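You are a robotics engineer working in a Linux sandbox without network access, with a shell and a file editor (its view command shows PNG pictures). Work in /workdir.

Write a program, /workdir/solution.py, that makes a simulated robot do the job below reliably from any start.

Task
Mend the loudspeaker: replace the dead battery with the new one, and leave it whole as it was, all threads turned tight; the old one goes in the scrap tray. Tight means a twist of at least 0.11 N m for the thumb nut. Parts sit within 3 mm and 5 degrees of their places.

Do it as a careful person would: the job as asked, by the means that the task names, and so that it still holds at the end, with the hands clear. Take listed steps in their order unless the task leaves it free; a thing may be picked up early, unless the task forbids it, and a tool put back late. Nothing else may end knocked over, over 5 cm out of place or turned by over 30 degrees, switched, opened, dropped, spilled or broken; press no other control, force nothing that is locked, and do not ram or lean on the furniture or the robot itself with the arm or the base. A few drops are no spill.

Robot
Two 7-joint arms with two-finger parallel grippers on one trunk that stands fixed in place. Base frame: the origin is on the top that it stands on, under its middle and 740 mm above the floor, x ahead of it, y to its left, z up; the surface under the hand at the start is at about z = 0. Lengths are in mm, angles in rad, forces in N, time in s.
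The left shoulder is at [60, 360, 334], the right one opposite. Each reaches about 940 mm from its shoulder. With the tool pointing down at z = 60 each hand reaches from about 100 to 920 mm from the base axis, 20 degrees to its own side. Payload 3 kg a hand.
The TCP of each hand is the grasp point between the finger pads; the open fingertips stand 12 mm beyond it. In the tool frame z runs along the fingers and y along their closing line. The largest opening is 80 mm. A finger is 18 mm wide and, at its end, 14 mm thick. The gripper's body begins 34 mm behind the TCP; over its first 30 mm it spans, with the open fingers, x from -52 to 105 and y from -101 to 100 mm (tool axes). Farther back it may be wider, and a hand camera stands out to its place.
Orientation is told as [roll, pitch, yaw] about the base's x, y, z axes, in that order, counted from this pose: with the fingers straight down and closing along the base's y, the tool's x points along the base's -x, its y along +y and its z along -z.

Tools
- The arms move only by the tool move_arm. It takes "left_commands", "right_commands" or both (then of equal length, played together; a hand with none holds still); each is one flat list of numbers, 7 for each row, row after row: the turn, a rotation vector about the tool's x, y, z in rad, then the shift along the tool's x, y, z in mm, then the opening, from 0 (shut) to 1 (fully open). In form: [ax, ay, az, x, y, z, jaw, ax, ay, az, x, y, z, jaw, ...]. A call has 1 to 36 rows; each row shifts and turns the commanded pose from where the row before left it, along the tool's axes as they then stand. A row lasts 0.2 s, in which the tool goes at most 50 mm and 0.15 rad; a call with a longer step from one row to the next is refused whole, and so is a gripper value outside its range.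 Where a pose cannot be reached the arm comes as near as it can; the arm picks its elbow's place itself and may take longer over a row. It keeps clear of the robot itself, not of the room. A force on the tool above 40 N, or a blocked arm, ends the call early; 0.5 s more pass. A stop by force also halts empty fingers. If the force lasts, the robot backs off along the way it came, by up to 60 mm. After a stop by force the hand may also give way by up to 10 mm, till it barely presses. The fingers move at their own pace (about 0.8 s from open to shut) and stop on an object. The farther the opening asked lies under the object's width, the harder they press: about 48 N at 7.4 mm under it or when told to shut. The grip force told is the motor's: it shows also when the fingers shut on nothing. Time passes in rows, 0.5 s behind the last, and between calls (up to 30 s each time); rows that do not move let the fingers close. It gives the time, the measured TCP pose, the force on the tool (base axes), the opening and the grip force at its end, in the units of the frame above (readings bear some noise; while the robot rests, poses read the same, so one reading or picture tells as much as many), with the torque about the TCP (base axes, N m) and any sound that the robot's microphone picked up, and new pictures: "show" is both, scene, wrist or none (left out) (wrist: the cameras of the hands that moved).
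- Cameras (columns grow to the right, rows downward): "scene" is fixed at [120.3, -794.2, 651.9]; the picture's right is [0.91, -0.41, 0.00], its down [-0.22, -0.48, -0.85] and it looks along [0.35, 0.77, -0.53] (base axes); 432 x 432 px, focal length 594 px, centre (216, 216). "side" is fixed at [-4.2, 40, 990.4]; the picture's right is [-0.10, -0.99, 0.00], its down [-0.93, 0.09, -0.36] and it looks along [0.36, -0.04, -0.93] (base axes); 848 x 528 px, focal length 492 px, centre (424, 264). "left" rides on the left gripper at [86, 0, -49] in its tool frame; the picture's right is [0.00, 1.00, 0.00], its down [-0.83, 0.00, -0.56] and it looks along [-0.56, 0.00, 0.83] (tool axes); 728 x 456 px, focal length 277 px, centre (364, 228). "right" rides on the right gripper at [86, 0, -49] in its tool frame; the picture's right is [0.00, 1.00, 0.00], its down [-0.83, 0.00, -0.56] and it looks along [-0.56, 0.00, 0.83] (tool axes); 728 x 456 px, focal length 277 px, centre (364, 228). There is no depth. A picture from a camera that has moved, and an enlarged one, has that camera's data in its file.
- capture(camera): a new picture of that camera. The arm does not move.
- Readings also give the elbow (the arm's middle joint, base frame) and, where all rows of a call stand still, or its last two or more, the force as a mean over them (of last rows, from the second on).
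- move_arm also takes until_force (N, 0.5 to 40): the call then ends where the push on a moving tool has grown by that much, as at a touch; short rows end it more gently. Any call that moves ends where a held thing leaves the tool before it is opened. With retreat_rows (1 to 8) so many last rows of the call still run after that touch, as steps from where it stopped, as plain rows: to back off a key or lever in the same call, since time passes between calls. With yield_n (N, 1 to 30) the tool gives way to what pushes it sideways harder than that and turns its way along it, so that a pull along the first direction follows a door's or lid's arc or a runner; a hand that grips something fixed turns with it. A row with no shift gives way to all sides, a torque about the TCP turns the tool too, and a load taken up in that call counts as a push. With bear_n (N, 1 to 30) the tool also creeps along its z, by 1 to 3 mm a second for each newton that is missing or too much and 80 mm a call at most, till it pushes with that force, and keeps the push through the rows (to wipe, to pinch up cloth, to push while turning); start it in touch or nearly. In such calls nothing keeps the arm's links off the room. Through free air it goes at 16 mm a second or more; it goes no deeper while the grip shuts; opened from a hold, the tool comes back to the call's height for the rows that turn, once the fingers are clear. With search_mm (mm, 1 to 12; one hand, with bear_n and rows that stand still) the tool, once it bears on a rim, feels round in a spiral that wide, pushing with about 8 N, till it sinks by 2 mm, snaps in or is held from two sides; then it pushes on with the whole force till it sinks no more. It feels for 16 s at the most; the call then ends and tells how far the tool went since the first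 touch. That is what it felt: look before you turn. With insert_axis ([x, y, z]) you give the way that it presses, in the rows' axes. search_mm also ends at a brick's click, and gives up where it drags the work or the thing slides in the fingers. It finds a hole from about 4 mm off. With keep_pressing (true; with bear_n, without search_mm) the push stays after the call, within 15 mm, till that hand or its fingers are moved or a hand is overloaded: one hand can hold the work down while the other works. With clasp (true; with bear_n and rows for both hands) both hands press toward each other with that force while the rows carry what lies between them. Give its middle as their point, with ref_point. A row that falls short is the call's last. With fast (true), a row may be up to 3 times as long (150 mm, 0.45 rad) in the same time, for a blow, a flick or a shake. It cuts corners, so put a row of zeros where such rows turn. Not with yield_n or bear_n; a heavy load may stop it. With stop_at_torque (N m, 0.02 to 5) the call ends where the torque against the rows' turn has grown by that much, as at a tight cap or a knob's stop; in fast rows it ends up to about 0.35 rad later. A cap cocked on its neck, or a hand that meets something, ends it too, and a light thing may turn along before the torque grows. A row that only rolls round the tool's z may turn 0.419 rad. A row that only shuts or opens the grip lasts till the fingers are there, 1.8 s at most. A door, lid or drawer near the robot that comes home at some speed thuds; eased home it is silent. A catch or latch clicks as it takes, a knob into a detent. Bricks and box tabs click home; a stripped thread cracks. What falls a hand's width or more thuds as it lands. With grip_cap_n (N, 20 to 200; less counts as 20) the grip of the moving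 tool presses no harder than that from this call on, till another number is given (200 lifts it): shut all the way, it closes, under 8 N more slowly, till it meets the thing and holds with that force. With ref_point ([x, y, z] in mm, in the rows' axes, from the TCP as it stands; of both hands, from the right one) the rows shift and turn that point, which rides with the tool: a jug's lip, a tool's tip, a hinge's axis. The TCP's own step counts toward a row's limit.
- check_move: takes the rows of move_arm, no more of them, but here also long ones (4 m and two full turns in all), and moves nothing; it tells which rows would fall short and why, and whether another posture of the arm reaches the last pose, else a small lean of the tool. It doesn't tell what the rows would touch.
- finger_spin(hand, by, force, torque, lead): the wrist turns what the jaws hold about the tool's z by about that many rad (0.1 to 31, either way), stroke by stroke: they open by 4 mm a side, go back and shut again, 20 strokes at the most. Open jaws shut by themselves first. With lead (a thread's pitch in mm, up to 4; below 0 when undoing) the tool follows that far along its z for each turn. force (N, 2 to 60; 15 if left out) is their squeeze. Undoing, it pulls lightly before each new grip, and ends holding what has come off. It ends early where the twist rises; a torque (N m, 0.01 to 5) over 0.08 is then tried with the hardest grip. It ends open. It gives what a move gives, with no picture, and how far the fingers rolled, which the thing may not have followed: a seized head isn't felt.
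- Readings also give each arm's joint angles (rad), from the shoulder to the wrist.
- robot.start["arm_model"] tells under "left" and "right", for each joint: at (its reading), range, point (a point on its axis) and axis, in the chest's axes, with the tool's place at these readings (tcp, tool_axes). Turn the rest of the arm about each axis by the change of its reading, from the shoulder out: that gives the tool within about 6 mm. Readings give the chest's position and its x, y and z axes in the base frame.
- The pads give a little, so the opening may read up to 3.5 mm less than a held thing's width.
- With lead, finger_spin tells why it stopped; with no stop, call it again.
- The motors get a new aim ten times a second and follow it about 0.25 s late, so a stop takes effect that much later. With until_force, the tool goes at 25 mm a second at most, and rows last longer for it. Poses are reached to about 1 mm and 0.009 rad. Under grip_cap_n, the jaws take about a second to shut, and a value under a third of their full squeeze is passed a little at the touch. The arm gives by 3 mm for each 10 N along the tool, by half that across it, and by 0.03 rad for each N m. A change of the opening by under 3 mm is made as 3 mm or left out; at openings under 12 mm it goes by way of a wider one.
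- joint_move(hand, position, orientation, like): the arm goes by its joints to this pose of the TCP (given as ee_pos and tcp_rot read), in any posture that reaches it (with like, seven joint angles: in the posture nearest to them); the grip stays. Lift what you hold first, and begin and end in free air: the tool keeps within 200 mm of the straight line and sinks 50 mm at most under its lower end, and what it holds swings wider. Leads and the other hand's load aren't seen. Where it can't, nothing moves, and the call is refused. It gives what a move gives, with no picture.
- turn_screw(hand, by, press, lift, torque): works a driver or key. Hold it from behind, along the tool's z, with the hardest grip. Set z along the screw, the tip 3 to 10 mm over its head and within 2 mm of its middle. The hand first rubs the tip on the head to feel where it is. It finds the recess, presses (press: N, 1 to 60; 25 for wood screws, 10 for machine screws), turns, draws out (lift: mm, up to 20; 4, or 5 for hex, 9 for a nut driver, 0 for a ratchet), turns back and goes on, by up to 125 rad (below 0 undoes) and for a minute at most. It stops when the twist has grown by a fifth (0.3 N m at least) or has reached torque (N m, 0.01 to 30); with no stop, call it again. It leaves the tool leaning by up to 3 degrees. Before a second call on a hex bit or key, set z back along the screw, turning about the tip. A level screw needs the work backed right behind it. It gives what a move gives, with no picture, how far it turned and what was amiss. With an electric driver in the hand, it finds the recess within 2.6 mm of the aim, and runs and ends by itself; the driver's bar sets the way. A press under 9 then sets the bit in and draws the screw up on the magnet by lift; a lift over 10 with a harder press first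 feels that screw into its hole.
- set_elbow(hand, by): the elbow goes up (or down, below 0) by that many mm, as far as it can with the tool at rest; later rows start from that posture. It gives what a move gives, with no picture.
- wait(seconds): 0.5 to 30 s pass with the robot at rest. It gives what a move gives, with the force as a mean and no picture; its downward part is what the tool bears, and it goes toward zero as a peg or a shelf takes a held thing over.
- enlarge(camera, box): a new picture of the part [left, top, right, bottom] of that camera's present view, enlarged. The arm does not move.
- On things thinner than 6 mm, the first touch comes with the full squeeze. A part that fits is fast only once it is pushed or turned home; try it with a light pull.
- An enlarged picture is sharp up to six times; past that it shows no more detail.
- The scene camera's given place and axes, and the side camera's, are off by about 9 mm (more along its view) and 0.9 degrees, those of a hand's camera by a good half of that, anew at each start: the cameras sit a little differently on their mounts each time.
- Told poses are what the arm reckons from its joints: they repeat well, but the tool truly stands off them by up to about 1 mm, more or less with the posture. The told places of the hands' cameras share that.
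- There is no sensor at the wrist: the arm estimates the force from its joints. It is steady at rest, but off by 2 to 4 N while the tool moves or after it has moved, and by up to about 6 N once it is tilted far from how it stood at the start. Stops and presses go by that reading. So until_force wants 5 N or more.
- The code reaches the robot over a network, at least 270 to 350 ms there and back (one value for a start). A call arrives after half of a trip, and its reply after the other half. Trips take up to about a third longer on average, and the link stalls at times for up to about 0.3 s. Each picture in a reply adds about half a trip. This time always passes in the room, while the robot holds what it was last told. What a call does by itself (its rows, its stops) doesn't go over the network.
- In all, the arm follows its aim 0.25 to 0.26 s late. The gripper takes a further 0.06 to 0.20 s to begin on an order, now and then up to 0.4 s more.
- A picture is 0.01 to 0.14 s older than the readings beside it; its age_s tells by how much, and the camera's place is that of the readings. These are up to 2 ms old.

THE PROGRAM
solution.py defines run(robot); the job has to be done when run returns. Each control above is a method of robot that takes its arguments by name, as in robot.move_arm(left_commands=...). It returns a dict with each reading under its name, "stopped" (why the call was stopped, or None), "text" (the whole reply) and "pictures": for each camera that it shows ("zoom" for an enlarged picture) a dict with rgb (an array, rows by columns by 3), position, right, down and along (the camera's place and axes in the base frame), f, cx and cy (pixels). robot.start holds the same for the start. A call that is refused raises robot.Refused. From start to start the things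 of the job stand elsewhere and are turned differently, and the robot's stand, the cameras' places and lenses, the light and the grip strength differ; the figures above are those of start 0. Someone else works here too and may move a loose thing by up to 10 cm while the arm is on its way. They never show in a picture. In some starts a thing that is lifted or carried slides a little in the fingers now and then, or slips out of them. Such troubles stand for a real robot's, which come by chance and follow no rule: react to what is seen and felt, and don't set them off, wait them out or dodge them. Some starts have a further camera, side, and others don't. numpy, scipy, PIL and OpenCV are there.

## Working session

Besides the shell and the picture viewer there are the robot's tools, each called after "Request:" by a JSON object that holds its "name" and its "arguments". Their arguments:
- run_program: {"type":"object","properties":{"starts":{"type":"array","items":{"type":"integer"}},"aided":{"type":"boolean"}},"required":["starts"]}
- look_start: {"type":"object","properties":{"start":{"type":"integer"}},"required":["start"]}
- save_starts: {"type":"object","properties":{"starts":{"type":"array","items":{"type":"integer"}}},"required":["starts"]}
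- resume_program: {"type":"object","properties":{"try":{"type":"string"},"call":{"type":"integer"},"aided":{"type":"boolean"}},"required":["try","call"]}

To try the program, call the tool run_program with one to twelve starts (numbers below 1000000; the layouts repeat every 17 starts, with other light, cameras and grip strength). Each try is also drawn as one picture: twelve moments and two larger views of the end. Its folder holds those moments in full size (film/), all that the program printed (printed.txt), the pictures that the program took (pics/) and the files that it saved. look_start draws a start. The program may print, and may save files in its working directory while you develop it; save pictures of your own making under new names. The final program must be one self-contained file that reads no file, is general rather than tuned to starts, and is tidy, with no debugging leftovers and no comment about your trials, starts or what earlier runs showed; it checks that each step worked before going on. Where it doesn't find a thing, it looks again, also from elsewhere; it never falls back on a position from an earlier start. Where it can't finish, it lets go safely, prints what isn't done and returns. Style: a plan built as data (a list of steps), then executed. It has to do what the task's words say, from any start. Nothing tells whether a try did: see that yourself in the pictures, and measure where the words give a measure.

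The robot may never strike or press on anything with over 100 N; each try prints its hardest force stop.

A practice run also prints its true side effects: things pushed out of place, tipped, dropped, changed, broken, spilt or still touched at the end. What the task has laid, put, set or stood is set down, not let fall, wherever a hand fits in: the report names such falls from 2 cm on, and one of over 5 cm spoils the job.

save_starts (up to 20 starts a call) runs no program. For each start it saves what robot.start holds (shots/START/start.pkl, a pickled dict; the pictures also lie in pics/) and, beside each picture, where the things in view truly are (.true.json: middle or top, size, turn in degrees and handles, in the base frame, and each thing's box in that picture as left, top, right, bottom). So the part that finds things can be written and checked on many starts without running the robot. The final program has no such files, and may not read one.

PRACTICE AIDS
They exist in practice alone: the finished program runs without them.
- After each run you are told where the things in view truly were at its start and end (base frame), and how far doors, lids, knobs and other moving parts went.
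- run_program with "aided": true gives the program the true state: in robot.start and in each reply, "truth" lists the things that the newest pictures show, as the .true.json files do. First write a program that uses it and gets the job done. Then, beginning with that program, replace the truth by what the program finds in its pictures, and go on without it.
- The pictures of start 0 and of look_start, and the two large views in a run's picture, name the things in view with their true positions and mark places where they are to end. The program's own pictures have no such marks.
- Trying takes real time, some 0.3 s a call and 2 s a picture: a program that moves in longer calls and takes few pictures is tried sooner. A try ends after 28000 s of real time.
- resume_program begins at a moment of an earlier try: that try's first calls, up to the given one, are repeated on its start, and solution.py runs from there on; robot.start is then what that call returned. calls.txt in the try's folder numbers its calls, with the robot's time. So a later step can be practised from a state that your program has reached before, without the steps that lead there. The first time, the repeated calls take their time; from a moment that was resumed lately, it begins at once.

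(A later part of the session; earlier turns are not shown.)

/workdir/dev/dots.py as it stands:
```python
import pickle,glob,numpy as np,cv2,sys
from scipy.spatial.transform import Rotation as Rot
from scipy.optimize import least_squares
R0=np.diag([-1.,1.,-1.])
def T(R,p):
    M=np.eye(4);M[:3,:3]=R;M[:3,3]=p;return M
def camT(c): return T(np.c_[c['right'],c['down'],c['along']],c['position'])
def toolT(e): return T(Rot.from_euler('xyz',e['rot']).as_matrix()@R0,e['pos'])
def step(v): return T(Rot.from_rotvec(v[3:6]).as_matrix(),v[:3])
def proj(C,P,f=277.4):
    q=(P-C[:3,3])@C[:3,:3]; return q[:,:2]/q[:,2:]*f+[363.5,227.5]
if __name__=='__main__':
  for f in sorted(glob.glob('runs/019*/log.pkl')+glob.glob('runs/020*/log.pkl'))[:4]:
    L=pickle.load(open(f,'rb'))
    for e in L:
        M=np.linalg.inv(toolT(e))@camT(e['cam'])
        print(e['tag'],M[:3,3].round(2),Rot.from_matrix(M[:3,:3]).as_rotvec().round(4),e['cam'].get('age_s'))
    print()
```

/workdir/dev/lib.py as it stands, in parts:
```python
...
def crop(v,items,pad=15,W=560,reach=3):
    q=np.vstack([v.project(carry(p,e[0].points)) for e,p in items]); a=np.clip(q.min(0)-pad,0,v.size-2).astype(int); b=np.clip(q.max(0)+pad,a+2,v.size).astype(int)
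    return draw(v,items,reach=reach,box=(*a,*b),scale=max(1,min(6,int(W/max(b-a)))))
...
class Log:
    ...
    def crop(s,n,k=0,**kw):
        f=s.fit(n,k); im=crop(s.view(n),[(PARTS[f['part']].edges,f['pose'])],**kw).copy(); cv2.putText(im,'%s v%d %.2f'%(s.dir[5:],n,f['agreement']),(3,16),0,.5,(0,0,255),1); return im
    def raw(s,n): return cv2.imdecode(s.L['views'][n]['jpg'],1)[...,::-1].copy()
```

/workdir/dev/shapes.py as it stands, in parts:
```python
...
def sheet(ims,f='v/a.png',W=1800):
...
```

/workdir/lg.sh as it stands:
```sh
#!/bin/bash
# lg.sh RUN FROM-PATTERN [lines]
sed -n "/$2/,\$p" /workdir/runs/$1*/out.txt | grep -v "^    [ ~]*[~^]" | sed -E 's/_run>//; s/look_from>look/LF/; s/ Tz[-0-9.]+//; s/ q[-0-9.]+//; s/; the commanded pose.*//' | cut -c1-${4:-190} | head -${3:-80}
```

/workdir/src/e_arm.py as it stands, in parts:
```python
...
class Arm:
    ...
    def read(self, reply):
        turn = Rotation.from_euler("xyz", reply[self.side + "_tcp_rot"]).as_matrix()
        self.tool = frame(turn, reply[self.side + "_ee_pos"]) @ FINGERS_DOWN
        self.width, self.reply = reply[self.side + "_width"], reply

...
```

Request:
{"name": "run_program", "arguments": {"starts": [53,56,58,61,63,64,65,66,67,84], "aided": true}}

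```text
start 53: the program ran to its end; ended at 723 s after 210 calls; force stops 0; side effects: none; picture: runs/033_start53/film.png
truly, at the start (base frame, mm): new battery middle [222.0, -42.0, 5.0], turned -56.0 degrees; grille cover middle [318.0, 80.0, 40.0], turned -90.0 degrees; scrap tray top [383.0, -163.0, 4.0], turned 73.0 degrees; leaflet middle [613.0, 176.0, 133.0], turned -96.0 degrees; power bank sleeve middle [468.0, -375.0, 41.0], turned -90.0 degrees; scrap tray middle [383.0, -163.0, 12.0], turned -107.0 degrees; upper cell spacer middle [403.0, -440.0, 12.0], turned -90.0 degrees; round cell middle [258.0, -330.0, 36.0], turned -90.0 degrees; round cell middle [258.0, -364.0, 36.0], turned -90.0 degrees; lower cell spacer middle [338.0, -440.0, 7.0], turned -90.0 degrees; round cell middle [258.0, -398.0, 36.0], turned -90.0 degrees; round cell middle [258.0, -432.0, 36.0], turned -90.0 degrees; round cell middle [258.0, -466.0, 36.0], turned -90.0 degrees; usb module middle [408.0, -555.0, 6.0], turned -90.0 degrees; speaker back shell middle [318.0, 80.0, 28.0], turned -90.0 degrees
truly, at the end (base frame, mm): new battery middle [317.0, 79.0, 23.0], turned -89.0 degrees; grille cover middle [318.0, 80.0, 40.0], turned -90.0 degrees; dead battery middle [384.0, -161.0, 9.0], turned -78.0 degrees; scrap tray top [383.0, -163.0, 4.0], turned 73.0 degrees; speaker back shell middle [318.0, 80.0, 28.0], turned -90.0 degrees; scrap tray middle [383.0, -163.0, 12.0], turned -107.0 degrees; leaflet middle [613.0, 176.0, 133.0], turned -96.0 degrees
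The loudspeaker is mended. cpu 20

start 56: the program ran to its end; ended at 782 s after 221 calls; force stops 0; side effects: none; picture: runs/033_start56/film.png
truly, at the start (base frame, mm): new battery middle [151.0, 48.0, 5.0], turned 158.0 degrees; grille cover middle [318.0, 230.0, 40.0], turned -90.0 degrees; scrap tray top [264.0, -37.0, 4.0], turned 177.0 degrees; leaflet middle [561.0, 303.0, 133.0], turned -95.0 degrees; power bank sleeve middle [468.0, -225.0, 41.0], turned -90.0 degrees; speaker back shell middle [318.0, 230.0, 28.0], turned -90.0 degrees
truly, at the end (base frame, mm): new battery middle [318.0, 230.0, 23.0], turned -90.0 degrees; grille cover middle [318.0, 230.0, 40.0], turned -89.0 degrees; dead battery middle [266.0, -36.0, 9.0], turned -123.0 degrees; scrap tray top [264.0, -37.0, 4.0], turned 177.0 degrees; speaker back shell middle [318.0, 230.0, 28.0], turned -90.0 degrees; leaflet middle [561.0, 303.0, 133.0], turned -95.0 degrees; scrap tray middle [264.0, -37.0, 12.0], turned -3.0 degrees
The loudspeaker is mended. cpu 22

start 58: the program ran to its end; ended at 735 s after 225 calls; force stops 0; side effects: none; picture: runs/033_start58/film.png
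truly, at the start (base frame, mm): new battery middle [355.0, 6.0, 5.0], turned 64.0 degrees; grille cover middle [268.0, 80.0, 40.0], turned -90.0 degrees; scrap tray top [324.0, -130.0, 4.0], turned -107.0 degrees; leaflet middle [514.0, 119.0, 133.0], turned -93.0 degrees; power bank sleeve middle [418.0, -375.0, 41.0], turned -90.0 degrees; scrap tray middle [324.0, -130.0, 12.0], turned 73.0 degrees; speaker back shell middle [268.0, 80.0, 28.0], turned -90.0 degrees; upper cell spacer middle [353.0, -440.0, 12.0], turned -90.0 degrees; round cell middle [208.0, -330.0, 36.0], turned -90.0 degrees; round cell middle [208.0, -364.0, 36.0], turned -90.0 degrees
truly, at the end (base frame, mm): new battery middle [191.0, 126.0, 5.0], turned 90.0 degrees; amplifier board middle [370.0, 260.0, 5.0], turned -90.0 degrees; driver plate middle [190.0, -56.0, 8.0], turned 0.0 degrees; thumb nut middle [370.0, -235.0, 5.0], turned -148.0 degrees; thumb nut middle [385.0, -191.0, 5.0], turned 25.0 degrees; grille cover middle [294.0, 290.0, 21.0], turned -90.0 degrees; dead battery middle [325.0, -129.0, 9.0], turned -106.0 degrees; scrap tray top [324.0, -130.0, 4.0], turned -107.0 degrees; speaker back shell middle [268.0, 80.0, 28.0], turned -90.0 degrees; leaflet middle [514.0, 119.0, 133.0], turned -93.0 degrees; scrap tray middle [324.0, -130.0, 12.0], turned 73.0 degrees
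While trying to put in the new battery: the new battery could not be gripped the right way.
While trying to put in the new battery: the new battery could not be gripped the right way.
While trying to put in the new battery: the new battery could not be gripped the right way.
While trying to put in the new battery: the new battery could not be gripped the right way.
While trying to put in the new battery: the new battery could not be gripped the right way.
Not done: put in the new battery; put back the board; put back the driver plate; screw the right nut tight; screw the left nut tight; clip the cover on; check t cpu 28

start 61: the program ran to its end; ended at 556 s after 158 calls; force stops 0; side effects: none; picture: runs/033_start61/film.png
truly, at the start (base frame, mm): new battery middle [425.0, 267.0, 5.0], turned -113.0 degrees; grille cover middle [318.0, 230.0, 40.0], turned -90.0 degrees; scrap tray top [400.0, -23.0, 4.0], turned -170.0 degrees; leaflet middle [601.0, 309.0, 133.0], turned -92.0 degrees; scrap tray middle [400.0, -23.0, 12.0], turned 10.0 degrees; speaker back shell middle [318.0, 230.0, 28.0], turned -90.0 degrees; power bank sleeve middle [468.0, -225.0, 41.0], turned -90.0 degrees
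truly, at the end (base frame, mm): new battery middle [318.0, 230.0, 23.0], turned -90.0 degrees; amplifier board middle [319.0, 231.0, 34.0], turned -90.0 degrees; driver plate middle [274.0, 215.0, 12.0], turned -90.0 degrees; thumb nut middle [280.0, 35.0, 5.0], turned 31.0 degrees; thumb nut middle [400.0, 95.0, 5.0], turned 29.0 degrees; grille cover middle [205.0, 156.0, 21.0], turned -90.0 degrees; dead battery middle [402.0, -22.0, 9.0], turned -80.0 degrees; scrap tray top [400.0, -23.0, 4.0], turned -170.0 degrees; speaker back shell middle [318.0, 230.0, 28.0], turned -90.0 degrees; leaflet middle [601.0, 309.0, 133.0], turned -92.0 degrees
While trying to put back the driver plate: the driver plate slipped out of the fingers.
While trying to put back the driver plate: a pose was out of reach.
While trying to put back the driver plate: a pose was out of reach.
While trying to put back the driver plate: a pose was out of reach.
While trying to put back the driver plate: a pose was out of reach.
Not done: put back the driver plate; screw the right nut tight; screw the left nut tight; clip the cover on; check the speaker and stand back. cpu 25

start 63: the program ran to its end; ended at 794 s after 230 calls; force stops 0; side effects: none; picture: runs/033_start63/film.png
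truly, at the start (base frame, mm): new battery middle [181.0, 147.0, 5.0], turned -159.0 degrees; grille cover middle [318.0, 180.0, 40.0], turned -90.0 degrees; scrap tray top [273.0, -94.0, 4.0], turned -172.0 degrees; leaflet middle [512.0, 181.0, 133.0], turned -98.0 degrees; speaker back shell middle [318.0, 180.0, 28.0], turned -90.0 degrees; power bank sleeve middle [468.0, -275.0, 41.0], turned -90.0 degrees
truly, at the end (base frame, mm): new battery middle [319.0, 181.0, 23.0], turned -89.0 degrees; amplifier board middle [318.0, 181.0, 34.0], turned -90.0 degrees; driver plate middle [221.0, 186.0, 8.0], turned -90.0 degrees; thumb nut middle [190.0, 80.0, 5.0], turned 27.0 degrees; thumb nut middle [205.0, 20.0, 5.0], turned 25.0 degrees; grille cover middle [325.0, 350.0, 21.0], turned 0.0 degrees; dead battery middle [272.0, -94.0, 9.0], turned -52.0 degrees; scrap tray top [273.0, -94.0, 4.0], turned -172.0 degrees; speaker back shell middle [318.0, 180.0, 28.0], turned -90.0 degrees; leaflet middle [512.0, 181.0, 133.0], turned -98.0 degrees; scrap tray middle [273.0, -94.0, 12.0], turned 8.0 degrees
While trying to put back the driver plate: the fingers met something on their way to the driver plate.
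While trying to put back the driver plate: the driver plate could not be gripped the right way.
While trying to put back the driver plate: the driver plate could not be gripped the right way.
While trying to put back the driver plate: the driver plate could not be gripped the right way.
While trying to put back the driver plate: the driver plate could not be gripped the right way.
Not done: put back the driver plate; screw the right nut tight; screw the left nut tight; clip the cover on; check the speaker and stand back. cpu 29

start 64: the program ran to its end; ended at 808 s after 230 calls; force stops 0; side effects: none; picture: runs/033_start64/film.png
truly, at the start (base frame, mm): new battery middle [270.0, -116.0, 5.0], turned -110.0 degrees; grille cover middle [318.0, 130.0, 40.0], turned -90.0 degrees; scrap tray top [431.0, -51.0, 4.0], turned 74.0 degrees; leaflet middle [625.0, 15.0, 133.0], turned -89.0 degrees; power bank sleeve middle [468.0, -325.0, 41.0], turned -90.0 degrees; scrap tray middle [431.0, -51.0, 12.0], turned -106.0 degrees; upper cell spacer middle [403.0, -390.0, 12.0], turned -90.0 degrees; round cell middle [258.0, -280.0, 36.0], turned -90.0 degrees; lower cell spacer middle [338.0, -390.0, 7.0], turned -90.0 degrees; round cell middle [258.0, -314.0, 36.0], turned -90.0 degrees
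truly, at the end (base frame, mm): new battery middle [318.0, 130.0, 23.0], turned -90.0 degrees; grille cover middle [318.0, 130.0, 40.0], turned -90.0 degrees; dead battery middle [433.0, -49.0, 9.0], turned -166.0 degrees; scrap tray top [431.0, -51.0, 4.0], turned 74.0 degrees; speaker back shell middle [318.0, 130.0, 28.0], turned -90.0 degrees; scrap tray middle [431.0, -51.0, 12.0], turned -106.0 degrees; leaflet middle [625.0, 15.0, 133.0], turned -89.0 degrees
While trying to take out the driver plate: the driver plate slipped out of the fingers.
While trying to screw the right nut tight: the right nut slipped out of the fingers.
The loudspeaker is mended. cpu 28

start 65: the program ran to its end; ended at 1132 s after 308 calls; force stops 0; side effects: none; picture: runs/033_start65/film.png
truly, at the start (base frame, mm): new battery middle [154.0, -5.0, 5.0], turned 170.0 degrees; grille cover middle [268.0, 80.0, 40.0], turned -90.0 degrees; scrap tray top [327.0, -200.0, 4.0], turned 121.0 degrees; leaflet middle [500.0, 153.0, 133.0], turned -69.0 degrees; power bank sleeve middle [418.0, -375.0, 41.0], turned -90.0 degrees; scrap tray middle [327.0, -200.0, 12.0], turned -59.0 degrees; upper cell spacer middle [353.0, -440.0, 12.0], turned -90.0 degrees
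truly, at the end (base frame, mm): new battery middle [268.0, 80.0, 23.0], turned -89.0 degrees; grille cover middle [268.0, 80.0, 40.0], turned -90.0 degrees; dead battery middle [329.0, -199.0, 9.0], turned -88.0 degrees; scrap tray top [327.0, -200.0, 4.0], turned 121.0 degrees; speaker back shell middle [268.0, 80.0, 28.0], turned -90.0 degrees; leaflet middle [500.0, 153.0, 133.0], turned -69.0 degrees; scrap tray middle [327.0, -200.0, 12.0], turned -59.0 degrees
While trying to take off the cover: the cover slipped out of the fingers.
While trying to take off the cover: the fingers missed the cover.
While trying to put in the new battery: a pose was out of reach.
While trying to put in the new battery: the new battery does not lie where it was put.
While trying to put in the new battery: the new battery is nowhere to be seen.
While trying to put in the new battery: the fingers missed the new battery.
While trying to clip the cover on: the cover slipped out of the fingers.
The loudspeaker is mended. cpu 44

start 66: the program ran to its end; ended at 738 s after 213 calls; force stops 0; side effects: none; picture: runs/033_start66/film.png
truly, at the start (base frame, mm): new battery middle [242.0, 40.0, 5.0], turned -98.0 degrees; grille cover middle [318.0, 130.0, 40.0], turned -90.0 degrees; scrap tray top [217.0, -89.0, 4.0], turned 121.0 degrees; leaflet middle [536.0, 142.0, 133.0], turned -80.0 degrees; power bank sleeve middle [468.0, -325.0, 41.0], turned -90.0 degrees; speaker back shell middle [318.0, 130.0, 28.0], turned -90.0 degrees; scrap tray middle [217.0, -89.0, 12.0], turned -59.0 degrees; round cell middle [258.0, -280.0, 36.0], turned -90.0 degrees; round cell middle [258.0, -314.0, 36.0], turned -90.0 degrees; upper cell spacer middle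 [403.0, -390.0, 12.0], turned -90.0 degrees; round cell middle [258.0, -348.0, 36.0], turned -90.0 degrees; lower cell spacer middle [338.0, -390.0, 7.0], turned -90.0 degrees
truly, at the end (base frame, mm): new battery middle [318.0, 129.0, 23.0], turned -90.0 degrees; grille cover middle [318.0, 130.0, 40.0], turned -90.0 degrees; dead battery middle [218.0, -87.0, 9.0], turned -89.0 degrees; scrap tray top [217.0, -89.0, 4.0], turned 121.0 degrees; leaflet middle [536.0, 142.0, 133.0], turned -80.0 degrees; speaker back shell middle [318.0, 130.0, 28.0], turned -90.0 degrees; scrap tray middle [217.0, -89.0, 12.0], turned -59.0 degrees
The loudspeaker is mended. cpu 21

start 67: the program ran to its end; ended at 274 s after 70 calls; force stops 0; side effects: none; picture: runs/033_start67/film.png
truly, at the start (base frame, mm): new battery middle [398.0, 226.0, 5.0], turned 51.0 degrees; grille cover middle [268.0, 230.0, 40.0], turned -90.0 degrees; scrap tray top [275.0, -2.0, 4.0], turned -111.0 degrees; leaflet middle [549.0, 303.0, 133.0], turned -88.0 degrees; scrap tray middle [275.0, -2.0, 12.0], turned 69.0 degrees; speaker back shell middle [268.0, 230.0, 28.0], turned -90.0 degrees; power bank sleeve middle [418.0, -225.0, 41.0], turned -90.0 degrees
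truly, at the end (base frame, mm): new battery middle [398.0, 226.0, 5.0], turned 51.0 degrees; amplifier board middle [268.0, 230.0, 34.0], turned -90.0 degrees; driver plate middle [268.0, 230.0, 39.0], turned -90.0 degrees; thumb nut middle [268.0, 288.0, 51.0], turned -90.0 degrees; thumb nut middle [189.0, 49.0, 5.0], turned 28.0 degrees; grille cover middle [414.0, -25.0, 21.0], turned -90.0 degrees; scrap tray top [275.0, -2.0, 4.0], turned -111.0 degrees; speaker back shell middle [268.0, 230.0, 28.0], turned -90.0 degrees; leaflet middle [549.0, 303.0, 133.0], turned -88.0 degrees; scrap tray middle [275.0, -2.0, 12.0], turned 69.0 degrees
While trying to unscrew the left nut: a pose was out of reach.
While trying to unscrew the left nut: a pose was out of reach.
While trying to unscrew the left nut: a pose was out of reach.
While trying to unscrew the left nut: a pose was out of reach.
While trying to unscrew the left nut: a pose was out of reach.
Not done: unscrew the left nut; take out the driver plate; take out the board; put the dead battery in the scrap tray; put in the new battery; put back the boar cpu 11

start 84: the program ran to its end; ended at 272 s after 70 calls; force stops 0; side effects: none; picture: runs/033_start84/film.png
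truly, at the start (base frame, mm): new battery middle [398.0, 226.0, 5.0], turned 51.0 degrees; grille cover middle [268.0, 230.0, 40.0], turned -90.0 degrees; scrap tray top [275.0, -2.0, 4.0], turned -111.0 degrees; leaflet middle [549.0, 303.0, 133.0], turned -88.0 degrees; scrap tray middle [275.0, -2.0, 12.0], turned 69.0 degrees; speaker back shell middle [268.0, 230.0, 28.0], turned -90.0 degrees; power bank sleeve middle [418.0, -225.0, 41.0], turned -90.0 degrees
truly, at the end (base frame, mm): new battery middle [398.0, 226.0, 5.0], turned 51.0 degrees; amplifier board middle [268.0, 230.0, 34.0], turned -90.0 degrees; driver plate middle [268.0, 230.0, 39.0], turned -90.0 degrees; thumb nut middle [267.0, 288.0, 51.0], turned -90.0 degrees; thumb nut middle [190.0, 50.0, 5.0], turned 30.0 degrees; grille cover middle [415.0, -24.0, 21.0], turned -90.0 degrees; scrap tray top [275.0, -2.0, 4.0], turned -111.0 degrees; speaker back shell middle [268.0, 230.0, 28.0], turned -90.0 degrees; leaflet middle [549.0, 303.0, 133.0], turned -88.0 degrees; scrap tray middle [275.0, -2.0, 12.0], turned 69.0 degrees
While trying to unscrew the left nut: a pose was out of reach.
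While trying to unscrew the left nut: a pose was out of reach.
While trying to unscrew the left nut: a pose was out of reach.
While trying to unscrew the left nut: a pose was out of reach.
While trying to unscrew the left nut: a pose was out of reach.
Not done: unscrew the left nut; take out the driver plate; take out the board; put the dead battery in the scrap tray; put in the new battery; put back the boar cpu 11
```

```bash
cd /workdir && ./lg.sh 033_start67 "== unscrew the left" 14 330; echo; grep -l "268.0, 230.0" runs/0*/out.txt; ./lg.sh 033_start58 "== put in the new" 34 200
```

```text
== unscrew the left nut
#53 t183 survey>LF (289.3 134.0 360.3 | 90.2 t16.8) d[-0.4, -0.9, 0.3] F[0.3, -0.8, -1.0] w79.8
#54 t186 survey>untwist>swing (289.1 134.0 360.3 | 90.0 t17.1) d[-0.5, -0.5, 0.2] F[1.8, -0.4, -1.4] w79.8
     spot v19 scrap tray (277.6 -0.4 0.0 | 68.5 t0.0)
     spot v19 new battery (401.1 228.0 -0.0 | 51.3 t0.0)
     spot v19 cover (414.3 -24.8 -0.0 | -90.3 t0.0)
     spot v19 right nut (188.9 50.2 -0.0 | 180.0 t0.0)
#55 t191 remove>unscrew>inspect_speaker>LF (269.3 231.8 112.6 | 89.9 t0.4) d[-0.4, 0.9, 0.8] F[-0.1, -1.3, 1.2] w79.8
     fit v20 driver plate (269.7 230.9 30.8 | -90.1 t0.0) -> (269.4 231.0 30.8 | -89.8 t0.0) a0.90 TRUE [268.0, 230.0] -90.0 0 z31.0
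#56 t199 remove>unscrew>LF (269.4 289.1 313.4 | -14.5 t0.5) d[0.2, 0.1, 222.4] F[-0.4, -1.1, 0.2] w26.9 right hand out of reach, approached as far as the arm can: row 30 (row 30: the arm would meet the other arm; short by 22.0 mm and 0.0 rad)
While trying to unscrew the left nut: a pose was out of reach.
#57 t204 survey>LF (289.3 135.2 360.8 | 89.8 t17.6) d[-0.1, 0.2, 0.8] F[0.0, -1.1, 0.6] w79.8
     spot v21 scrap tray (277.7 -1.1 0.0 | 68.5 t0.0)
     spot v21 new battery (401.1 226.9 -0.0 | 50.1 t0.0)

runs/033_start67/out.txt
runs/033_start84/out.txt
== put in the new battery
#108 t369 survey>LF (288.7 -14.9 359.8 | 89.9 t17.2) d[0.5, -0.0, -0.2] F[-0.1, -0.9, -1.7] w79.8
     spot v42 scrap tray (324.8 -128.7 -0.0 | 72.9 t0.0)
     spot v42 new battery (355.2 6.6 -0.0 | 66.4 t0.0)
     spot v42 cover (296.6 290.4 -0.0 | -90.5 t0.0)
     spot v42 right nut (384.3 -191.8 -0.0 | -180.0 t0.0)
     spot v42 left nut (368.6 -235.5 0.0 | -0.1 t0.0)
     spot v42 driver plate (189.4 -54.6 -0.0 | -0.0 t0.0)
     spot v42 board (371.3 259.5 -0.0 | -90.7 t0.0)
#109 t373 fit>bring>inspect_speaker>LF (268.3 124.7 102.4 | 89.8 t34.5) d[-0.1, 0.6, -0.6] F[-0.7, -0.2, 1.5] w79.8
     fit v43 shell (268.2 81.1 3.0 | -90.3 t0.0) -> (268.3 80.3 3.0 | -90.4 t0.0) a1.00 TRUE [268.0, 80.0] -90.0 0 z3.0
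     grip 42 0 False
#110 t377 fit>bring>fetch>inspect>LF (355.0 6.5 76.9 | 156.3 t34.3) d[-0.2, -0.1, -0.4] F[0.0, -1.2, -1.2] w79.8
     fit v44 new battery (355.2 6.6 -0.0 | 66.4 t0.0) -> (354.5 6.9 -0.0 | 65.4 t0.0) a0.72 TRUE [355.0, 6.0] 64.0 0 z0.0
     grip 42 0 False
#111 t382 fit>bring>fetch>grasp (354.0 7.0 17.5 | 155.4 t34.3) d[-0.5, 0.1, 0.2] F[-0.1, -0.1, 1.1] w59.8
#112 t383 fit>bring>fetch>grasp>look (354.0 6.9 17.6 | 155.3 t34.3) d[-0.5, -0.0, 0.3] F[0.0, -0.2, 1.1] w49.0
     fit v45 new battery (354.5 6.9 -0.0 | 65.4 t0.0) -> (355.8 6.1 -0.0 | 64.8 t0.0) a0.52 TRUE [355.0, 6.0] 65.0 0 z0.0
     fit v45 new battery (355.8 6.1 -0.0 | 64.8 t0.0) -> (355.5 6.5 -0.9 | 64.9 t0.2) a0.62 TRUE [355.0, 6.0] 65.0 0 z0.0
#113 t388 fit>bring>fetch>lay_aside>touch_down>lower>LF (187.5 110.3 73.0 | -179.9 t34.0) d[-0.5, 0.4, 0.4] F[0.8, 0.4, 0.0] w49.0
     fit v46 new battery (188.9 110.7 54.4 | 89.8 t0.6) -> (188.3 110.7 53.9 | 89.8 t0.7) a0.87 TRUE [189.0, 111.0] 90.0 0 z56.0
     fit v46 new battery (188.9 110.7 54.4 | 89.8 t0.6) -> (188.9 110.7 54.4 | 89.8 t0.6) a0.65 TRUE [189.0, 111.0] 90.0 0 z56.0
#114 t394 fit>bring>fetch>lay_aside>touch_down>lower (188.2 110.3 17.3 | -179.9 t34.2) d[-0.4, 0.4, 4.2] F[-1.2, 1.4, 0.1] w49.0 stopped in row 22: TOUCH
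     gap -0.8
#115 t395 fit>bring>fetch>lay_aside>let_go (188.3 110.2 17.3 | -179.9 t34.2) d[-0.3, 0.3, -0.0] F[-1.0, 1.4, -0.6] w58.9
#116 t396 fit>bring>fetch>lay_aside>look (188.3 109.8 77.4 | -179.9 t34.2) d[-0.3, -0.1, 0.1] F[-2.0, 1.5, -0.3] w58.9
     fit v47 new battery (190.0 110.0 0.0 | 89.6 t0.0) -> (190.4 110.6 -0.0 | 90.3 t0.0) a0.67 TRUE [190.0, 110.0] 90.0 0 z0.0
     grip 27 0 False
#117 t405 fit>bring>fetch>inspect>LF (190.1 110.5 77.9 | 0.3 t0.2) d[-0.3, -0.1, 0.6] F[-0.2, 0.1, 0.6] w80.0
#118 t406 fit>bring>fetch>inspect>LF (190.3 110.2 77.4 | 0.2 t0.3) d[-0.1, -0.4, 0.1] F[-0.2, 0.6, 0.1] w80.0
     fit v48 new battery (190.4 110.6 -0.0 | 90.3 t0.0) -> (189.8 109.6 -0.0 | 89.6 t0.0) a0.89 TRUE [190.0, 110.0] 90.0 0 z0.0
     grip 27 0 False
#119 t410 fit>bring>fetch>grasp (189.9 110.3 17.3 | -0.3 t0.3) d[0.1, 0.7, 0.0] F[-0.7, 1.1, 0.9] w60.0
#120 t412 fit>bring>fetch>grasp>look (189.8 110.3 17.1 | -0.3 t0.3) d[-0.0, 0.7, -0.2] F[-0.7, 0.9, 1.2] w48.8
```

```bash
cd /workdir && ./lg.sh 033_start61 "== put back the driver" 42 300 | grep -v spot; echo;  ./lg.sh 033_start63 "== put back the driver" 36 200 | grep -v spot
```

```text
== put back the driver plate
#134 t460 survey>LF (338.7 133.7 360.3 | 89.9 t17.4) d[-0.0, 0.1, 0.3] F[2.0, 0.4, -2.0] w80.0
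#135 t464 fit>bring>inspect_speaker>LF (318.7 259.9 103.0 | 89.7 t25.7) d[-0.1, 0.3, 0.0] F[2.3, 0.5, -1.7] w80.0
     fit v60 shell (318.7 229.6 3.0 | -90.1 t0.0) -> (318.8 229.9 3.0 | -90.1 t0.0) a0.98 TRUE [318.0, 230.0] -90.0 0 z3.0
     grip 0 0 True
#136 t468 fit>bring>fetch>inspect>LF (205.1 -26.0 81.4 | 90.5 t0.1) d[0.3, -0.4, 0.4] F[1.5, 0.5, -1.3] w80.0
     fit v61 driver plate (204.8 -25.6 -0.0 | -89.6 t0.0) -> (205.5 -24.4 0.0 | -89.5 t0.0) a0.99 TRUE [205.0, -25.0] -89.0 0 z0.0
     grip 0 0 True
#137 t472 fit>bring>fetch>grasp (206.0 -24.4 20.9 | 90.5 t0.0) d[0.5, -0.0, -0.1] F[1.0, 1.0, -0.4] w56.1
#138 t474 fit>bring>fetch>grasp>look (206.0 -24.5 20.9 | 90.5 t0.0) d[0.5, -0.1, -0.1] F[1.0, 0.9, -0.1] w45.3
     fit v62 driver plate (205.5 -24.4 0.0 | -89.5 t0.0) -> (206.1 -24.8 0.0 | -89.6 t0.0) a0.65 TRUE [206.0, -25.0] -89.0 0 z0.0
     fit v62 driver plate (206.1 -24.8 0.0 | -89.6 t0.0) -> (206.1 -25.0 0.3 | -89.6 t0.1) a0.70 TRUE [206.0, -25.0] -89.0 0 z0.0
#139 t479 fit>insert>lower>LF (317.9 229.1 88.2 | 90.0 t0.1) d[-0.8, -1.1, 11.2] F[1.0, -0.7, -1.4] w14.3 stopped in row 20: the held thing left the tool
While trying to put back the driver plate: the driver plate slipped out of the fingers.
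#140 t483 survey>LF (338.9 133.6 360.2 | 90.0 t17.0) d[0.1, -0.3, 0.2] F[2.0, 0.7, -1.2] w79.7
#141 t486 recover>locate>LF (318.0 197.4 320.1 | 90.0 t17.2) d[0.0, 0.6, 0.1] F[1.5, 1.5, -0.7] w79.7
#142 t489 recover>locate>LF (318.4 286.8 319.6 | 90.0 t17.2) d[0.4, 0.0, -0.4] F[1.8, 0.2, -0.9] w79.7
#143 t492 recover>locate>LF (368.1 107.0 320.9 | 90.0 t17.2) d[0.1, 0.2, 0.9] F[0.5, 0.7, -1.2] w79.7
     tri v64 driver plate (270.9 215.0 16.1 | 89.8 t29.7) a0.97 TRUE [([274.0, 215.0, 12.0], -90.0, 25, [-6.0, 29.0])]
#144 t497 recover>locate>look_round>LF (270.8 214.9 105.6 | 90.0 t0.3) d[-0.1, -0.1, -0.5] F[-0.1, 0.9, -1.2] w79.7
#145 t502 recover>locate>look_round>LF (270.7 214.6 106.1 | -150.0 t0.2) d[-0.2, -0.4, -0.0] F[0.3, 1.4, -2.1] w79.7
#146 t510 recover>locate>look_round>LF (271.2 214.7 106.4 | -30.2 t0.1) d[0.3, -0.3, 0.3] F[0.6, 1.1, -1.4] w79.7
     tri v67 driver plate (270.7 214.6 17.8 | 89.7 t149.0) a0.88 TRUE [([274.0, 215.0, 12.0], -90.0, 25, [-6.0, 29.0])]
     grip 23 0 False
#147 t520 recover>set_right>inspect>LF (265.5 273.0 399.5 | 94.6 t34.9) d[0.7, 0.4, 54.8] F[0.7, 1.4, -2.1] w79.7 right hand out of reach, approached as far as the arm can: row 35 (row 35: the arm would meet the other arm; short by 12.0 mm and 0.0 rad)
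While trying to put back the driver plate: a pose was out of reach.
#148 t524 survey>LF (338.2 133.7 359.5 | 90.0 t17.0) d[-0.6, -0.2, -0.5] F[2.0, 2.2, -0.7] w79.7
#149 t528 fit>bring>inspect_speaker>LF (319.1 259.8 102.5 | 89.6 t25.5) d[0.2, -0.1, -0.5] F[1.2, 1.3, -1.3] w79.7
     fit v71 shell (318.8 229.9 3.0 | -90.1 t0.0) -> (318.9 229.9 3.0 | -90.1 t0.0) a0.65 TRUE [318.0, 230.0] -90.0 0 z3.0

== put back the driver plate
#132 t474 survey>LF (337.9 84.2 360.1 | 90.1 t17.3) d[-0.4, 0.1, 0.1] F[-1.2, -0.5, -1.3] w79.6
#133 t479 fit>bring>inspect_speaker>LF (318.1 223.3 103.1 | 89.9 t34.3) d[-0.1, 0.2, 0.1] F[-0.6, -2.2, -0.6] w79.6
     fit v56 shell (318.3 180.1 3.0 | -89.9 t0.0) -> (318.3 180.1 3.0 | -90.0 t0.0) a1.00 TRUE [318.0, 180.0] -90.0 0 z3.0
     grip 0 0 True
#134 t484 fit>bring>fetch>inspect>LF (400.8 -145.8 81.4 | 90.5 t0.3) d[0.4, -0.3, 0.4] F[-0.8, -0.6, 0.1] w79.6
     fit v57 driver plate (400.4 -145.5 -0.0 | -89.6 t0.0) -> (400.2 -144.9 -0.0 | -89.6 t0.0) a0.92 TRUE [400.0, -145.0] -89.0 0 z0.0
     grip 0 0 True
#135 t488 fit>bring>fetch>grasp (401.7 -144.5 28.2 | 90.4 t0.3) d[1.5, 0.4, 7.2] F[-0.4, -0.9, 0.8] w55.6 stopped in row 15: TOUCH
While trying to put back the driver plate: the fingers met something on their way to the driver plate.
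#136 t493 survey>LF (337.9 84.1 360.4 | 89.9 t17.0) d[-0.4, -0.0, 0.4] F[-2.7, -0.9, -1.6] w79.6
#137 t497 fit>bring>inspect_speaker>LF (318.5 223.3 102.5 | 90.0 t34.4) d[0.2, 0.2, -0.5] F[-2.8, -2.4, 0.0] w79.6
     fit v59 shell (318.3 180.1 3.0 | -90.0 t0.0) -> (318.3 180.2 3.0 | -89.9 t0.0) a1.00 TRUE [318.0, 180.0] -90.0 0 z3.0
     grip 9 0 False
#138 t503 fit>bring>fetch>inspect>LF (429.4 -95.2 82.9 | 91.4 t0.2) d[0.1, 0.0, -0.3] F[-2.5, -0.4, 1.4] w79.6
     fit v60 driver plate (429.3 -95.2 -0.0 | -88.8 t0.0) -> (428.5 -94.9 -0.0 | -88.8 t0.0) a0.92 TRUE [428.0, -95.0] -89.0 0 z0.0
     grip 9 0 False
#139 t507 fit>bring>fetch>grasp (429.3 -94.8 23.0 | 91.3 t0.2) d[0.8, 0.1, -0.2] F[-1.5, -0.2, 1.2] w55.6
#140 t509 fit>bring>fetch>grasp>look (429.3 -94.8 23.0 | 91.3 t0.2) d[0.8, 0.1, -0.2] F[-1.2, 0.0, 1.3] w45.1
     fit v61 driver plate (428.5 -94.9 -0.0 | -88.8 t0.0) -> (429.3 -94.7 0.0 | -88.8 t0.0) a0.65 TRUE [429.0, -95.0] -89.0 0 z0.0
     fit v61 driver plate (429.3 -94.7 0.0 | -88.8 t0.0) -> (429.3 -95.1 0.2 | -88.8 t0.1) a0.67 TRUE [429.0, -95.0] -89.0 0 z0.0
#141 t518 fit>bring>fetch>lay_aside>touch_down>lower>LF (220.3 185.0 76.8 | 90.4 t0.4) d[0.3, 0.1, -1.2] F[-2.4, 0.1, -0.7] w45.1
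     fit v62 driver plate (220.3 184.8 54.0 | -89.8 t0.3) -> (220.4 184.7 54.1 | -89.8 t0.2) a0.79 TRUE [220.0, 185.0] -90.0 0 z54.0
     fit v62 driver plate (220.3 184.8 54.0 | -89.8 t0.3) -> (220.3 184.8 54.0 | -89.8 t0.3) a0.78 TRUE [220.0, 185.0] -90.0 0 z54.0
#142 t524 fit>bring>fetch>lay_aside>touch_down>lower (220.8 185.1 23.0 | 90.4 t0.3) d[0.8, 0.2, 5.0] F[-1.4, -0.8, -1.1] w45.1 stopped in row 22: TOUCH
     gap 0.0
```

```bash
cd /workdir && ./lg.sh 033_start65 "== take off the cover" 52 210 | grep -v "spot.*\(tray\|battery\)" | grep -v "grip [0-9]" | sed -n '8,60p' ; echo;  ./lg.sh 033_start65 "== put in the new" 90 250 | grep -v "spot.*\(tray\|nut\|plate\|board\|cover\)"
```

```text
     fit v9 cover (268.4 79.8 19.0 | -90.3 t0.0) -> (268.4 79.8 18.9 | -90.2 t0.2) a0.91 TRUE [268.0, 80.0] -90.0 0 z19.0
#14 t54 remove>unclip (269.1 80.5 45.9 | 90.0 t0.8) d[-7.1, 0.5, 0.9] F[-18.2, -2.2, 8.0] w57.4
#15 t56 remove>unclip (269.3 80.5 46.0 | 90.0 t1.0) d[-6.9, 0.5, -1.0] F[-17.1, -0.7, 3.1] w57.4
#16 t57 remove>unclip (269.4 80.5 46.0 | 90.0 t1.1) d[-6.8, 0.5, -2.0] F[-16.4, 0.3, 0.2] w57.4
#17 t58 remove>unclip (269.4 80.4 46.1 | 90.0 t1.2) d[-6.8, 0.4, -2.9] F[-15.5, 1.2, -2.3] w57.4
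#18 t58 remove>unclip (271.2 80.6 49.4 | 90.2 t0.8) d[-5.0, 0.6, -0.6] F[-13.8, -1.1, 2.7] w57.4 heard: pop
#19 t60 remove>unclip (268.1 80.3 50.0 | 89.9 t0.1) d[-0.1, 0.3, 0.0] F[0.3, -0.9, -1.9] w57.4
#20 t65 remove>lay_aside>touch_down>lower>LF (265.8 -69.4 83.5 | -0.0 t0.4) d[0.1, 0.6, 2.3] F[0.6, 1.2, 1.1] w0.0 stopped in row 22: the held thing left the tool
While trying to take off the cover: the cover slipped out of the fingers.
#21 t71 survey>LF (287.8 -15.7 360.5 | 89.9 t17.3) d[-0.4, 0.3, 0.5] F[-1.2, -0.2, -1.5] w80.0
#22 t74 recover>locate>LF (300.3 -101.8 319.7 | 89.9 t17.2) d[0.3, -0.4, -0.3] F[-1.0, 0.3, -0.9] w80.0
#23 t77 recover>locate>LF (300.6 -11.5 319.5 | 89.9 t17.2) d[0.6, -0.1, -0.5] F[0.0, -0.7, -1.5] w80.0
#24 t80 recover>locate>LF (349.6 -191.6 320.6 | 89.9 t17.3) d[-0.4, -0.2, 0.6] F[0.3, 1.1, 1.5] w80.0
     tri v11 cover (261.3 -35.9 29.4 | 4.3 t94.0) a0.98 TRUE [([261.0, -37.0, 31.0], -175.0, 86, [0.0, 61.0])]
#25 t84 recover>locate>look_round>LF (261.4 -36.3 119.7 | 89.9 t0.2) d[0.1, -0.4, 0.3] F[-2.0, 1.3, 0.3] w80.0
#26 t89 recover>locate>look_round>LF (260.9 -36.3 119.2 | -149.9 t0.2) d[-0.4, -0.4, -0.2] F[1.2, 1.4, -2.4] w80.0
#27 t98 recover>locate>look_round>LF (261.6 -36.1 118.8 | -30.2 t0.2) d[0.3, -0.2, -0.6] F[-0.6, -0.8, 0.2] w80.0
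     tri v14 cover (261.1 -37.4 30.3 | 4.8 t94.5) a1.00 TRUE [([261.0, -37.0, 31.0], -175.0, 86, [0.0, 61.0])]
#28 t107 recover>set_right>inspect>LF (223.9 -42.2 112.0 | -175.5 t4.6) d[0.1, -0.3, 1.0] F[-1.4, -1.1, -1.0] w80.0
     fit v17 cover (262.7 -57.5 28.7 | -175.8 t85.5) -> (262.5 -56.5 28.7 | -175.9 t85.5) a0.99 TRUE [261.0, -37.0] -175.0 86 z0.0
#29 t111 recover>set_right>grasp (223.0 -40.9 50.6 | -175.5 t4.6) d[-0.6, 0.1, -0.4] F[0.2, -0.1, -0.3] w50.9
#30 t113 recover>set_right>grasp>look (222.9 -40.8 50.7 | -175.5 t4.7) d[-0.7, 0.2, -0.3] F[0.0, 0.0, -0.5] w12.5
#31 t115 recover>set_right>grasp (222.9 -40.8 50.6 | -175.5 t4.7) d[-0.7, 0.2, -0.4] F[0.0, 0.1, -0.5] w51.5
While trying to take off the cover: the fingers missed the cover.
#32 t120 survey>LF (287.7 -15.1 359.5 | 89.8 t17.4) d[-0.5, 0.9, -0.5] F[-1.9, -0.9, -1.8] w80.0
#33 t124 remove>inspect>LF (223.9 -40.9 110.6 | -175.7 t4.5) d[0.3, 0.1, -0.4] F[-0.2, -0.5, -1.8] w80.0
     fit v20 cover (262.5 -56.5 28.7 | -175.9 t85.5) -> (272.1 -65.1 28.7 | -177.8 t85.5) a0.48 TRUE [261.0, -53.0] -177.0 180 z0.0
#34 t129 remove>inspect>find>LF (300.1 -88.3 320.0 | 89.9 t17.2) d[0.1, 0.2, 0.0] F[-1.2, -0.4, -0.8] w80.0
     spot v21 cover (260.7 -51.6 -0.0 | -177.3 t0.0)
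#35 t134 remove>inspect>LF (223.3 -53.3 92.0 | -177.3 t0.3) d[0.0, 0.0, -0.7] F[0.2, -0.7, -1.8] w80.0
     fit v22 cover (260.7 -51.6 -0.0 | -177.3 t0.0) -> (260.0 -52.9 0.0 | -177.5 t0.0) a0.91 TRUE [261.0, -53.0] -177.0 180 z0.0
#36 t136 remove>inspect>LF (222.6 -54.0 92.4 | -177.3 t0.3) d[0.0, 0.5, -0.4] F[-0.9, 0.7, -1.4] w80.0
     fit v23 cover (260.0 -52.9 40.5 | -6.7 t180.0) -> (260.7 -52.9 40.5 | -48.6 t180.0) a0.99 TRUE [261.0, -53.0] -177.0 180 z0.0

== put in the new battery
#121 t432 survey>LF (288.4 -16.6 360.2 | 89.9 t16.9) d[-0.4, -1.1, 0.2] F[-0.6, -0.2, -1.5] w79.6
     spot v54 new battery (153.3 -3.3 -0.0 | 169.4 t0.0)
#122 t436 fit>bring>inspect_speaker>LF (269.6 123.9 102.9 | 89.9 t34.2) d[0.8, 0.4, -0.1] F[-1.2, 1.9, 0.4] w79.6
     fit v55 shell (268.8 80.5 3.0 | -90.0 t0.0) -> (268.6 80.4 3.0 | -90.0 t0.0) a1.00 TRUE [268.0, 80.0] -90.0 0 z3.0
     grip 3 0 False
#123 t441 fit>bring>fetch>inspect>LF (153.5 -2.5 78.0 | 169.3 t0.3) d[0.2, 0.8, 0.7] F[-0.1, -1.3, 0.4] w79.6
     fit v56 new battery (153.3 -3.3 -0.0 | 169.4 t0.0) -> (149.9 -4.3 -0.0 | 170.0 t0.0) a0.54 TRUE [154.0, -5.0] 170.0 0 z0.0
#124 t445 fit>bring>fetch>inspect>find>LF (300.0 -36.1 320.2 | 89.9 t17.1) d[0.0, -0.8, 0.2] F[-2.2, 0.0, -1.7] w79.6
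     spot v57 new battery (151.8 -2.7 -0.0 | 170.0 t0.0)
     grip 3 0 False
#125 t450 fit>bring>fetch>inspect>LF (151.2 -2.3 76.7 | 170.0 t0.2) d[-0.6, 0.4, -0.6] F[2.2, -0.4, 0.1] w79.6
     fit v58 new battery (151.8 -2.7 -0.0 | 170.0 t0.0) -> (150.2 -4.3 -0.0 | 169.1 t0.0) a0.51 TRUE [154.0, -5.0] 170.0 0 z0.0
#126 t455 fit>bring>fetch>inspect>find>LF (299.8 -34.9 319.9 | 90.2 t17.0) d[-0.2, -0.2, -0.1] F[0.3, -0.7, -1.4] w79.6
     spot v59 new battery (151.3 -2.8 -0.0 | 169.5 t0.0)
     grip 3 0 False
#127 t459 fit>bring>fetch>inspect>LF (151.5 -2.3 77.1 | 169.4 t0.1) d[0.2, 0.5, -0.2] F[-1.4, 0.0, -0.6] w79.6
     fit v60 new battery (151.3 -2.8 -0.0 | 169.5 t0.0) -> (150.1 -4.0 -0.0 | 168.5 t0.0) a0.55 TRUE [154.0, -5.0] 170.0 0 z0.0
#128 t464 fit>bring>fetch>inspect>find>LF (300.0 -35.5 319.9 | 90.1 t17.2) d[0.0, -0.7, -0.1] F[-2.6, -0.6, -0.2] w79.6
     spot v61 new battery (152.5 -3.2 -0.0 | 170.0 t0.0)
     grip 3 0 False
#129 t469 fit>bring>fetch>inspect>LF (152.5 -2.8 76.8 | 170.1 t0.3) d[0.0, 0.4, -0.5] F[-0.1, 1.6, -0.1] w79.6
     fit v62 new battery (152.5 -3.2 -0.0 | 170.0 t0.0) -> (150.2 -3.9 -0.0 | 168.1 t0.0) a0.52 TRUE [154.0, -5.0] 170.0 0 z0.0
#130 t474 fit>bring>fetch>inspect>find>LF (299.8 -35.2 320.3 | 89.9 t16.9) d[-0.2, -0.0, 0.3] F[-0.8, 0.3, 0.0] w79.6
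     spot v63 new battery (151.3 -2.8 -0.0 | 169.4 t0.0)
     grip 3 0 False
#131 t479 fit>bring>fetch>inspect>LF (151.7 -1.7 77.2 | 169.4 t0.2) d[0.4, 1.1, -0.1] F[-2.1, -0.6, -1.5] w79.6
     fit v64 new battery (151.3 -2.8 -0.0 | 169.4 t0.0) -> (150.3 -4.3 -0.0 | 169.9 t0.0) a0.51 TRUE [154.0, -5.0] 170.0 0 z0.0
#132 t484 fit>bring>fetch>inspect>find>LF (299.6 -35.5 320.1 | 89.9 t17.1) d[-0.4, -0.7, 0.1] F[-1.0, -0.1, -1.1] w79.6
     spot v65 new battery (151.3 -2.3 -0.0 | 169.8 t0.0)
     grip 3 0 False
#133 t489 fit>bring>fetch>inspect>LF (152.0 -2.0 76.9 | 169.9 t0.2) d[0.7, 0.3, -0.4] F[0.2, 0.7, -1.2] w79.6
     fit v66 new battery (151.3 -2.3 -0.0 | 169.8 t0.0) -> (150.4 -4.3 -0.0 | 171.0 t0.0) a0.71 TRUE [154.0, -5.0] 170.0 0 z0.0
     grip 3 0 False
#134 t493 fit>bring>fetch>grasp (150.9 -4.4 40.9 | 170.9 t0.4) d[0.5, -0.1, 23.6] F[0.2, 0.1, -3.4] w43.7 right hand out of reach, approached as far as the arm can: row 11 (row 11: the arm would meet the robot's body; short by 4.0 mm and 0.0 rad)
While trying to put in the new battery: a pose was out of reach.
#135 t498 survey>LF (287.9 -14.1 360.0 | 90.1 t17.4) d[-0.7, 1.5, 0.0] F[-0.9, 0.0, -1.9] w79.6
#136 t504 survey>untwist>swing (287.7 -13.8 359.4 | 90.1 t17.4) d[-0.7, 0.9, -0.4] F[-2.6, 1.3, -2.1] w79.6
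     spot v67 new battery (152.1 -3.5 -0.0 | 169.4 t0.0)
#137 t508 fit>bring>inspect_speaker>LF (267.9 123.1 103.4 | 89.7 t34.4) d[-0.7, -0.3, 0.4] F[-1.4, 0.2, -0.5] w79.6
     fit v68 shell (268.6 80.4 3.0 | -90.0 t0.0) -> (268.4 80.5 3.0 | -90.1 t0.0) a0.94 TRUE [268.0, 80.0] -90.0 0 z3.0
     grip 3 0 False
#138 t512 fit>bring>fetch>inspect>LF (151.1 -3.8 78.2 | 169.5 t0.3) d[-1.0, -0.3, 0.9] F[0.8, 0.0, -2.0] w79.6
     fit v69 new battery (152.1 -3.5 -0.0 | 169.4 t0.0) -> (150.6 -4.4 -0.0 | 170.2 t0.0) a0.53 TRUE [154.0, -5.0] 170.0 0 z0.0
#139 t517 fit>bring>fetch>inspect>find>LF (300.9 -35.9 320.4 | 90.3 t17.2) d[0.9, -0.4, 0.4] F[-2.8, -2.2, -1.5] w79.6
     spot v70 new battery (154.3 -3.5 -0.0 | 168.6 t0.0)
     grip 3 0 False
#140 t521 fit>bring>fetch>inspect>LF (153.9 -3.2 78.1 | 168.7 t0.3) d[-0.4, 0.3, 0.8] F[0.5, 0.8, 0.0] w79.6
     fit v71 new battery (154.3 -3.5 -0.0 | 168.6 t0.0) -> (150.4 -3.6 -0.0 | 168.7 t0.0) a0.65 TRUE [154.0, -5.0] 170.0 0 z0.0
     grip 3 0 False
#141 t526 fit>bring>fetch>grasp (149.8 -3.9 17.4 | 168.7 t0.3) d[-0.6, -0.3, 0.1] F[-0.4, -0.1, -0.6] w43.7
#142 t527 fit>bring>fetch>grasp>look (149.8 -4.0 17.5 | 168.7 t0.3) d[-0.6, -0.4, 0.2] F[-0.5, 0.0, -0.5] w32.7
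     fit v72 new battery (150.4 -3.6 -0.0 | 168.7 t0.0) -> (154.3 -5.1 0.0 | 168.6 t0.0) a0.77 TRUE [154.0, -5.0] 169.0 0 z0.0
     fit v72 new battery (154.3 -5.1 0.0 | 168.6 t0.0) -> (154.3 -5.1 -0.0 | 168.6 t0.2) a0.76 TRUE [154.0, -5.0] 169.0 0 z0.0
#143 t533 fit>bring>fetch>lay_aside>touch_down>lower>LF (410.2 -129.8 71.0 | 179.7 t0.6) d[-0.1, -0.0, -1.5] F[-0.5, -0.2, -1.7] w32.7
     fit v73 new battery (414.7 -130.0 53.4 | 179.6 t0.6) -> (414.8 -129.9 53.6 | 179.7 t0.5) a0.87 TRUE [414.0, -130.0] 180.0 0 z53.0
     fit v73 new battery (414.7 -130.0 53.4 | 179.6 t0.6) -> (414.7 -130.0 53.4 | 179.6 t0.6) a0.88 TRUE [414.0, -130.0] 180.0 0 z53.0
#144 t538 fit>bring>fetch>lay_aside>touch_down>lower (409.9 -130.2 17.8 | 179.7 t0.6) d[-0.4, -0.4, 5.3] F[-0.4, 1.3, -0.8] w32.7 stopped in row 21: TOUCH
     gap 0.3
#145 t539 fit>bring>fetch>lay_aside>let_go (409.9 -130.2 17.8 | 179.7 t0.6) d[-0.4, -0.4, 0.0] F[-0.3, 1.3, -1.3] w42.8
#146 t541 fit>bring>fetch>lay_aside>look (410.3 -130.1 77.6 | 179.7 t0.6) d[-0.0, -0.3, -0.2] F[1.5, -0.9, 0.1] w42.8
     fit v74 new battery (415.0 -130.0 0.0 | 179.9 t0.0) -> (408.8 -127.7 -0.0 | 173.8 t0.0) a0.18 TRUE [414.0, -130.0] 180.0 0 z0.0
While trying to put in the new battery: the new battery does not lie where it was put.
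#147 t546 survey>LF (289.2 -16.5 360.2 | 89.8 t17.3) d[0.8, -1.0, 0.2] F[-1.2, -0.6, -0.3] w79.6
#148 t548 survey>untwist>swing (289.4 -16.6 360.3 | 89.9 t17.0) d[0.7, -0.6, 0.2] F[-1.0, 0.1, -1.1] w79.6
#149 t552 recover>locate>LF (414.6 -132.8 320.5 | 89.9 t17.4) d[-0.4, -0.8, 0.5] F[-1.5, 0.2, -0.9] w79.6
#150 t554 recover>locate>LF (414.6 -41.8 319.7 | 89.9 t17.4) d[-0.4, 0.2, -0.3] F[-0.5, 0.1, -1.2] w79.6
#151 t557 recover>locate>LF (463.9 -222.5 321.0 | 89.9 t17.4) d[-1.1, -0.5, 1.0] F[-0.5, 0.1, -1.8] w79.6
     tri v76 new battery (413.8 -128.8 6.1 | -1.3 t24.1) a0.99 TRUE [([414.0, -130.0, 5.0], 180.0, 0, [0.0, 10.0])]
#152 t562 recover>locate>look_round>LF (413.6 -129.7 96.4 | 89.7 t0.5) d[-0.2, -0.9, 0.3] F[-1.1, -1.8, -1.5] w79.6
#153 t566 recover>locate>look_round>LF (413.9 -129.4 95.8 | 179.9 t0.1) d[0.1, -0.6, -0.3] F[-0.7, 0.4, -2.0] w79.6
#154 t573 recover>locate>look_round>LF (414.1 -129.8 95.9 | -0.2 t0.2) d[0.3, -1.0, -0.2] F[0.1, -1.3, -1.1] w79.6
     tri v79 new battery (415.2 -136.6 4.9 | -1.8 t102.8) a0.48 TRUE [([414.0, -130.0, 5.0], 180.0, 0, [0.0, 10.0])]
     tri v76 new battery (413.8 -128.8 6.1 | -1.3 t24.1) a0.99 TRUE [([414.0, -130.0, 5.0], 180.0, 0, [0.0, 10.0])]
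#155 t580 recover>locate>look_round>LF (413.9 -129.8 95.9 | 89.8 t0.2) d[0.1, -1.0, -0.2] F[-1.6, 1.9, -3.1] w79.6
```

```bash
cd /workdir && cat > dev/q.py <<'EOF'
exec(open('dev/lib.py').read())
L=Log('033_start65')
ims=[L.crop(56,0,pad=25),L.crop(66,0,pad=25),L.crop(72,0),L.crop(74,0,pad=25)]+[cv2.resize(L.raw(n),None,fx=.8,fy=.8) for n in (79,80,81)]
sheet(ims)
EOF
python dev/q.py
```

```text
(no output)
```

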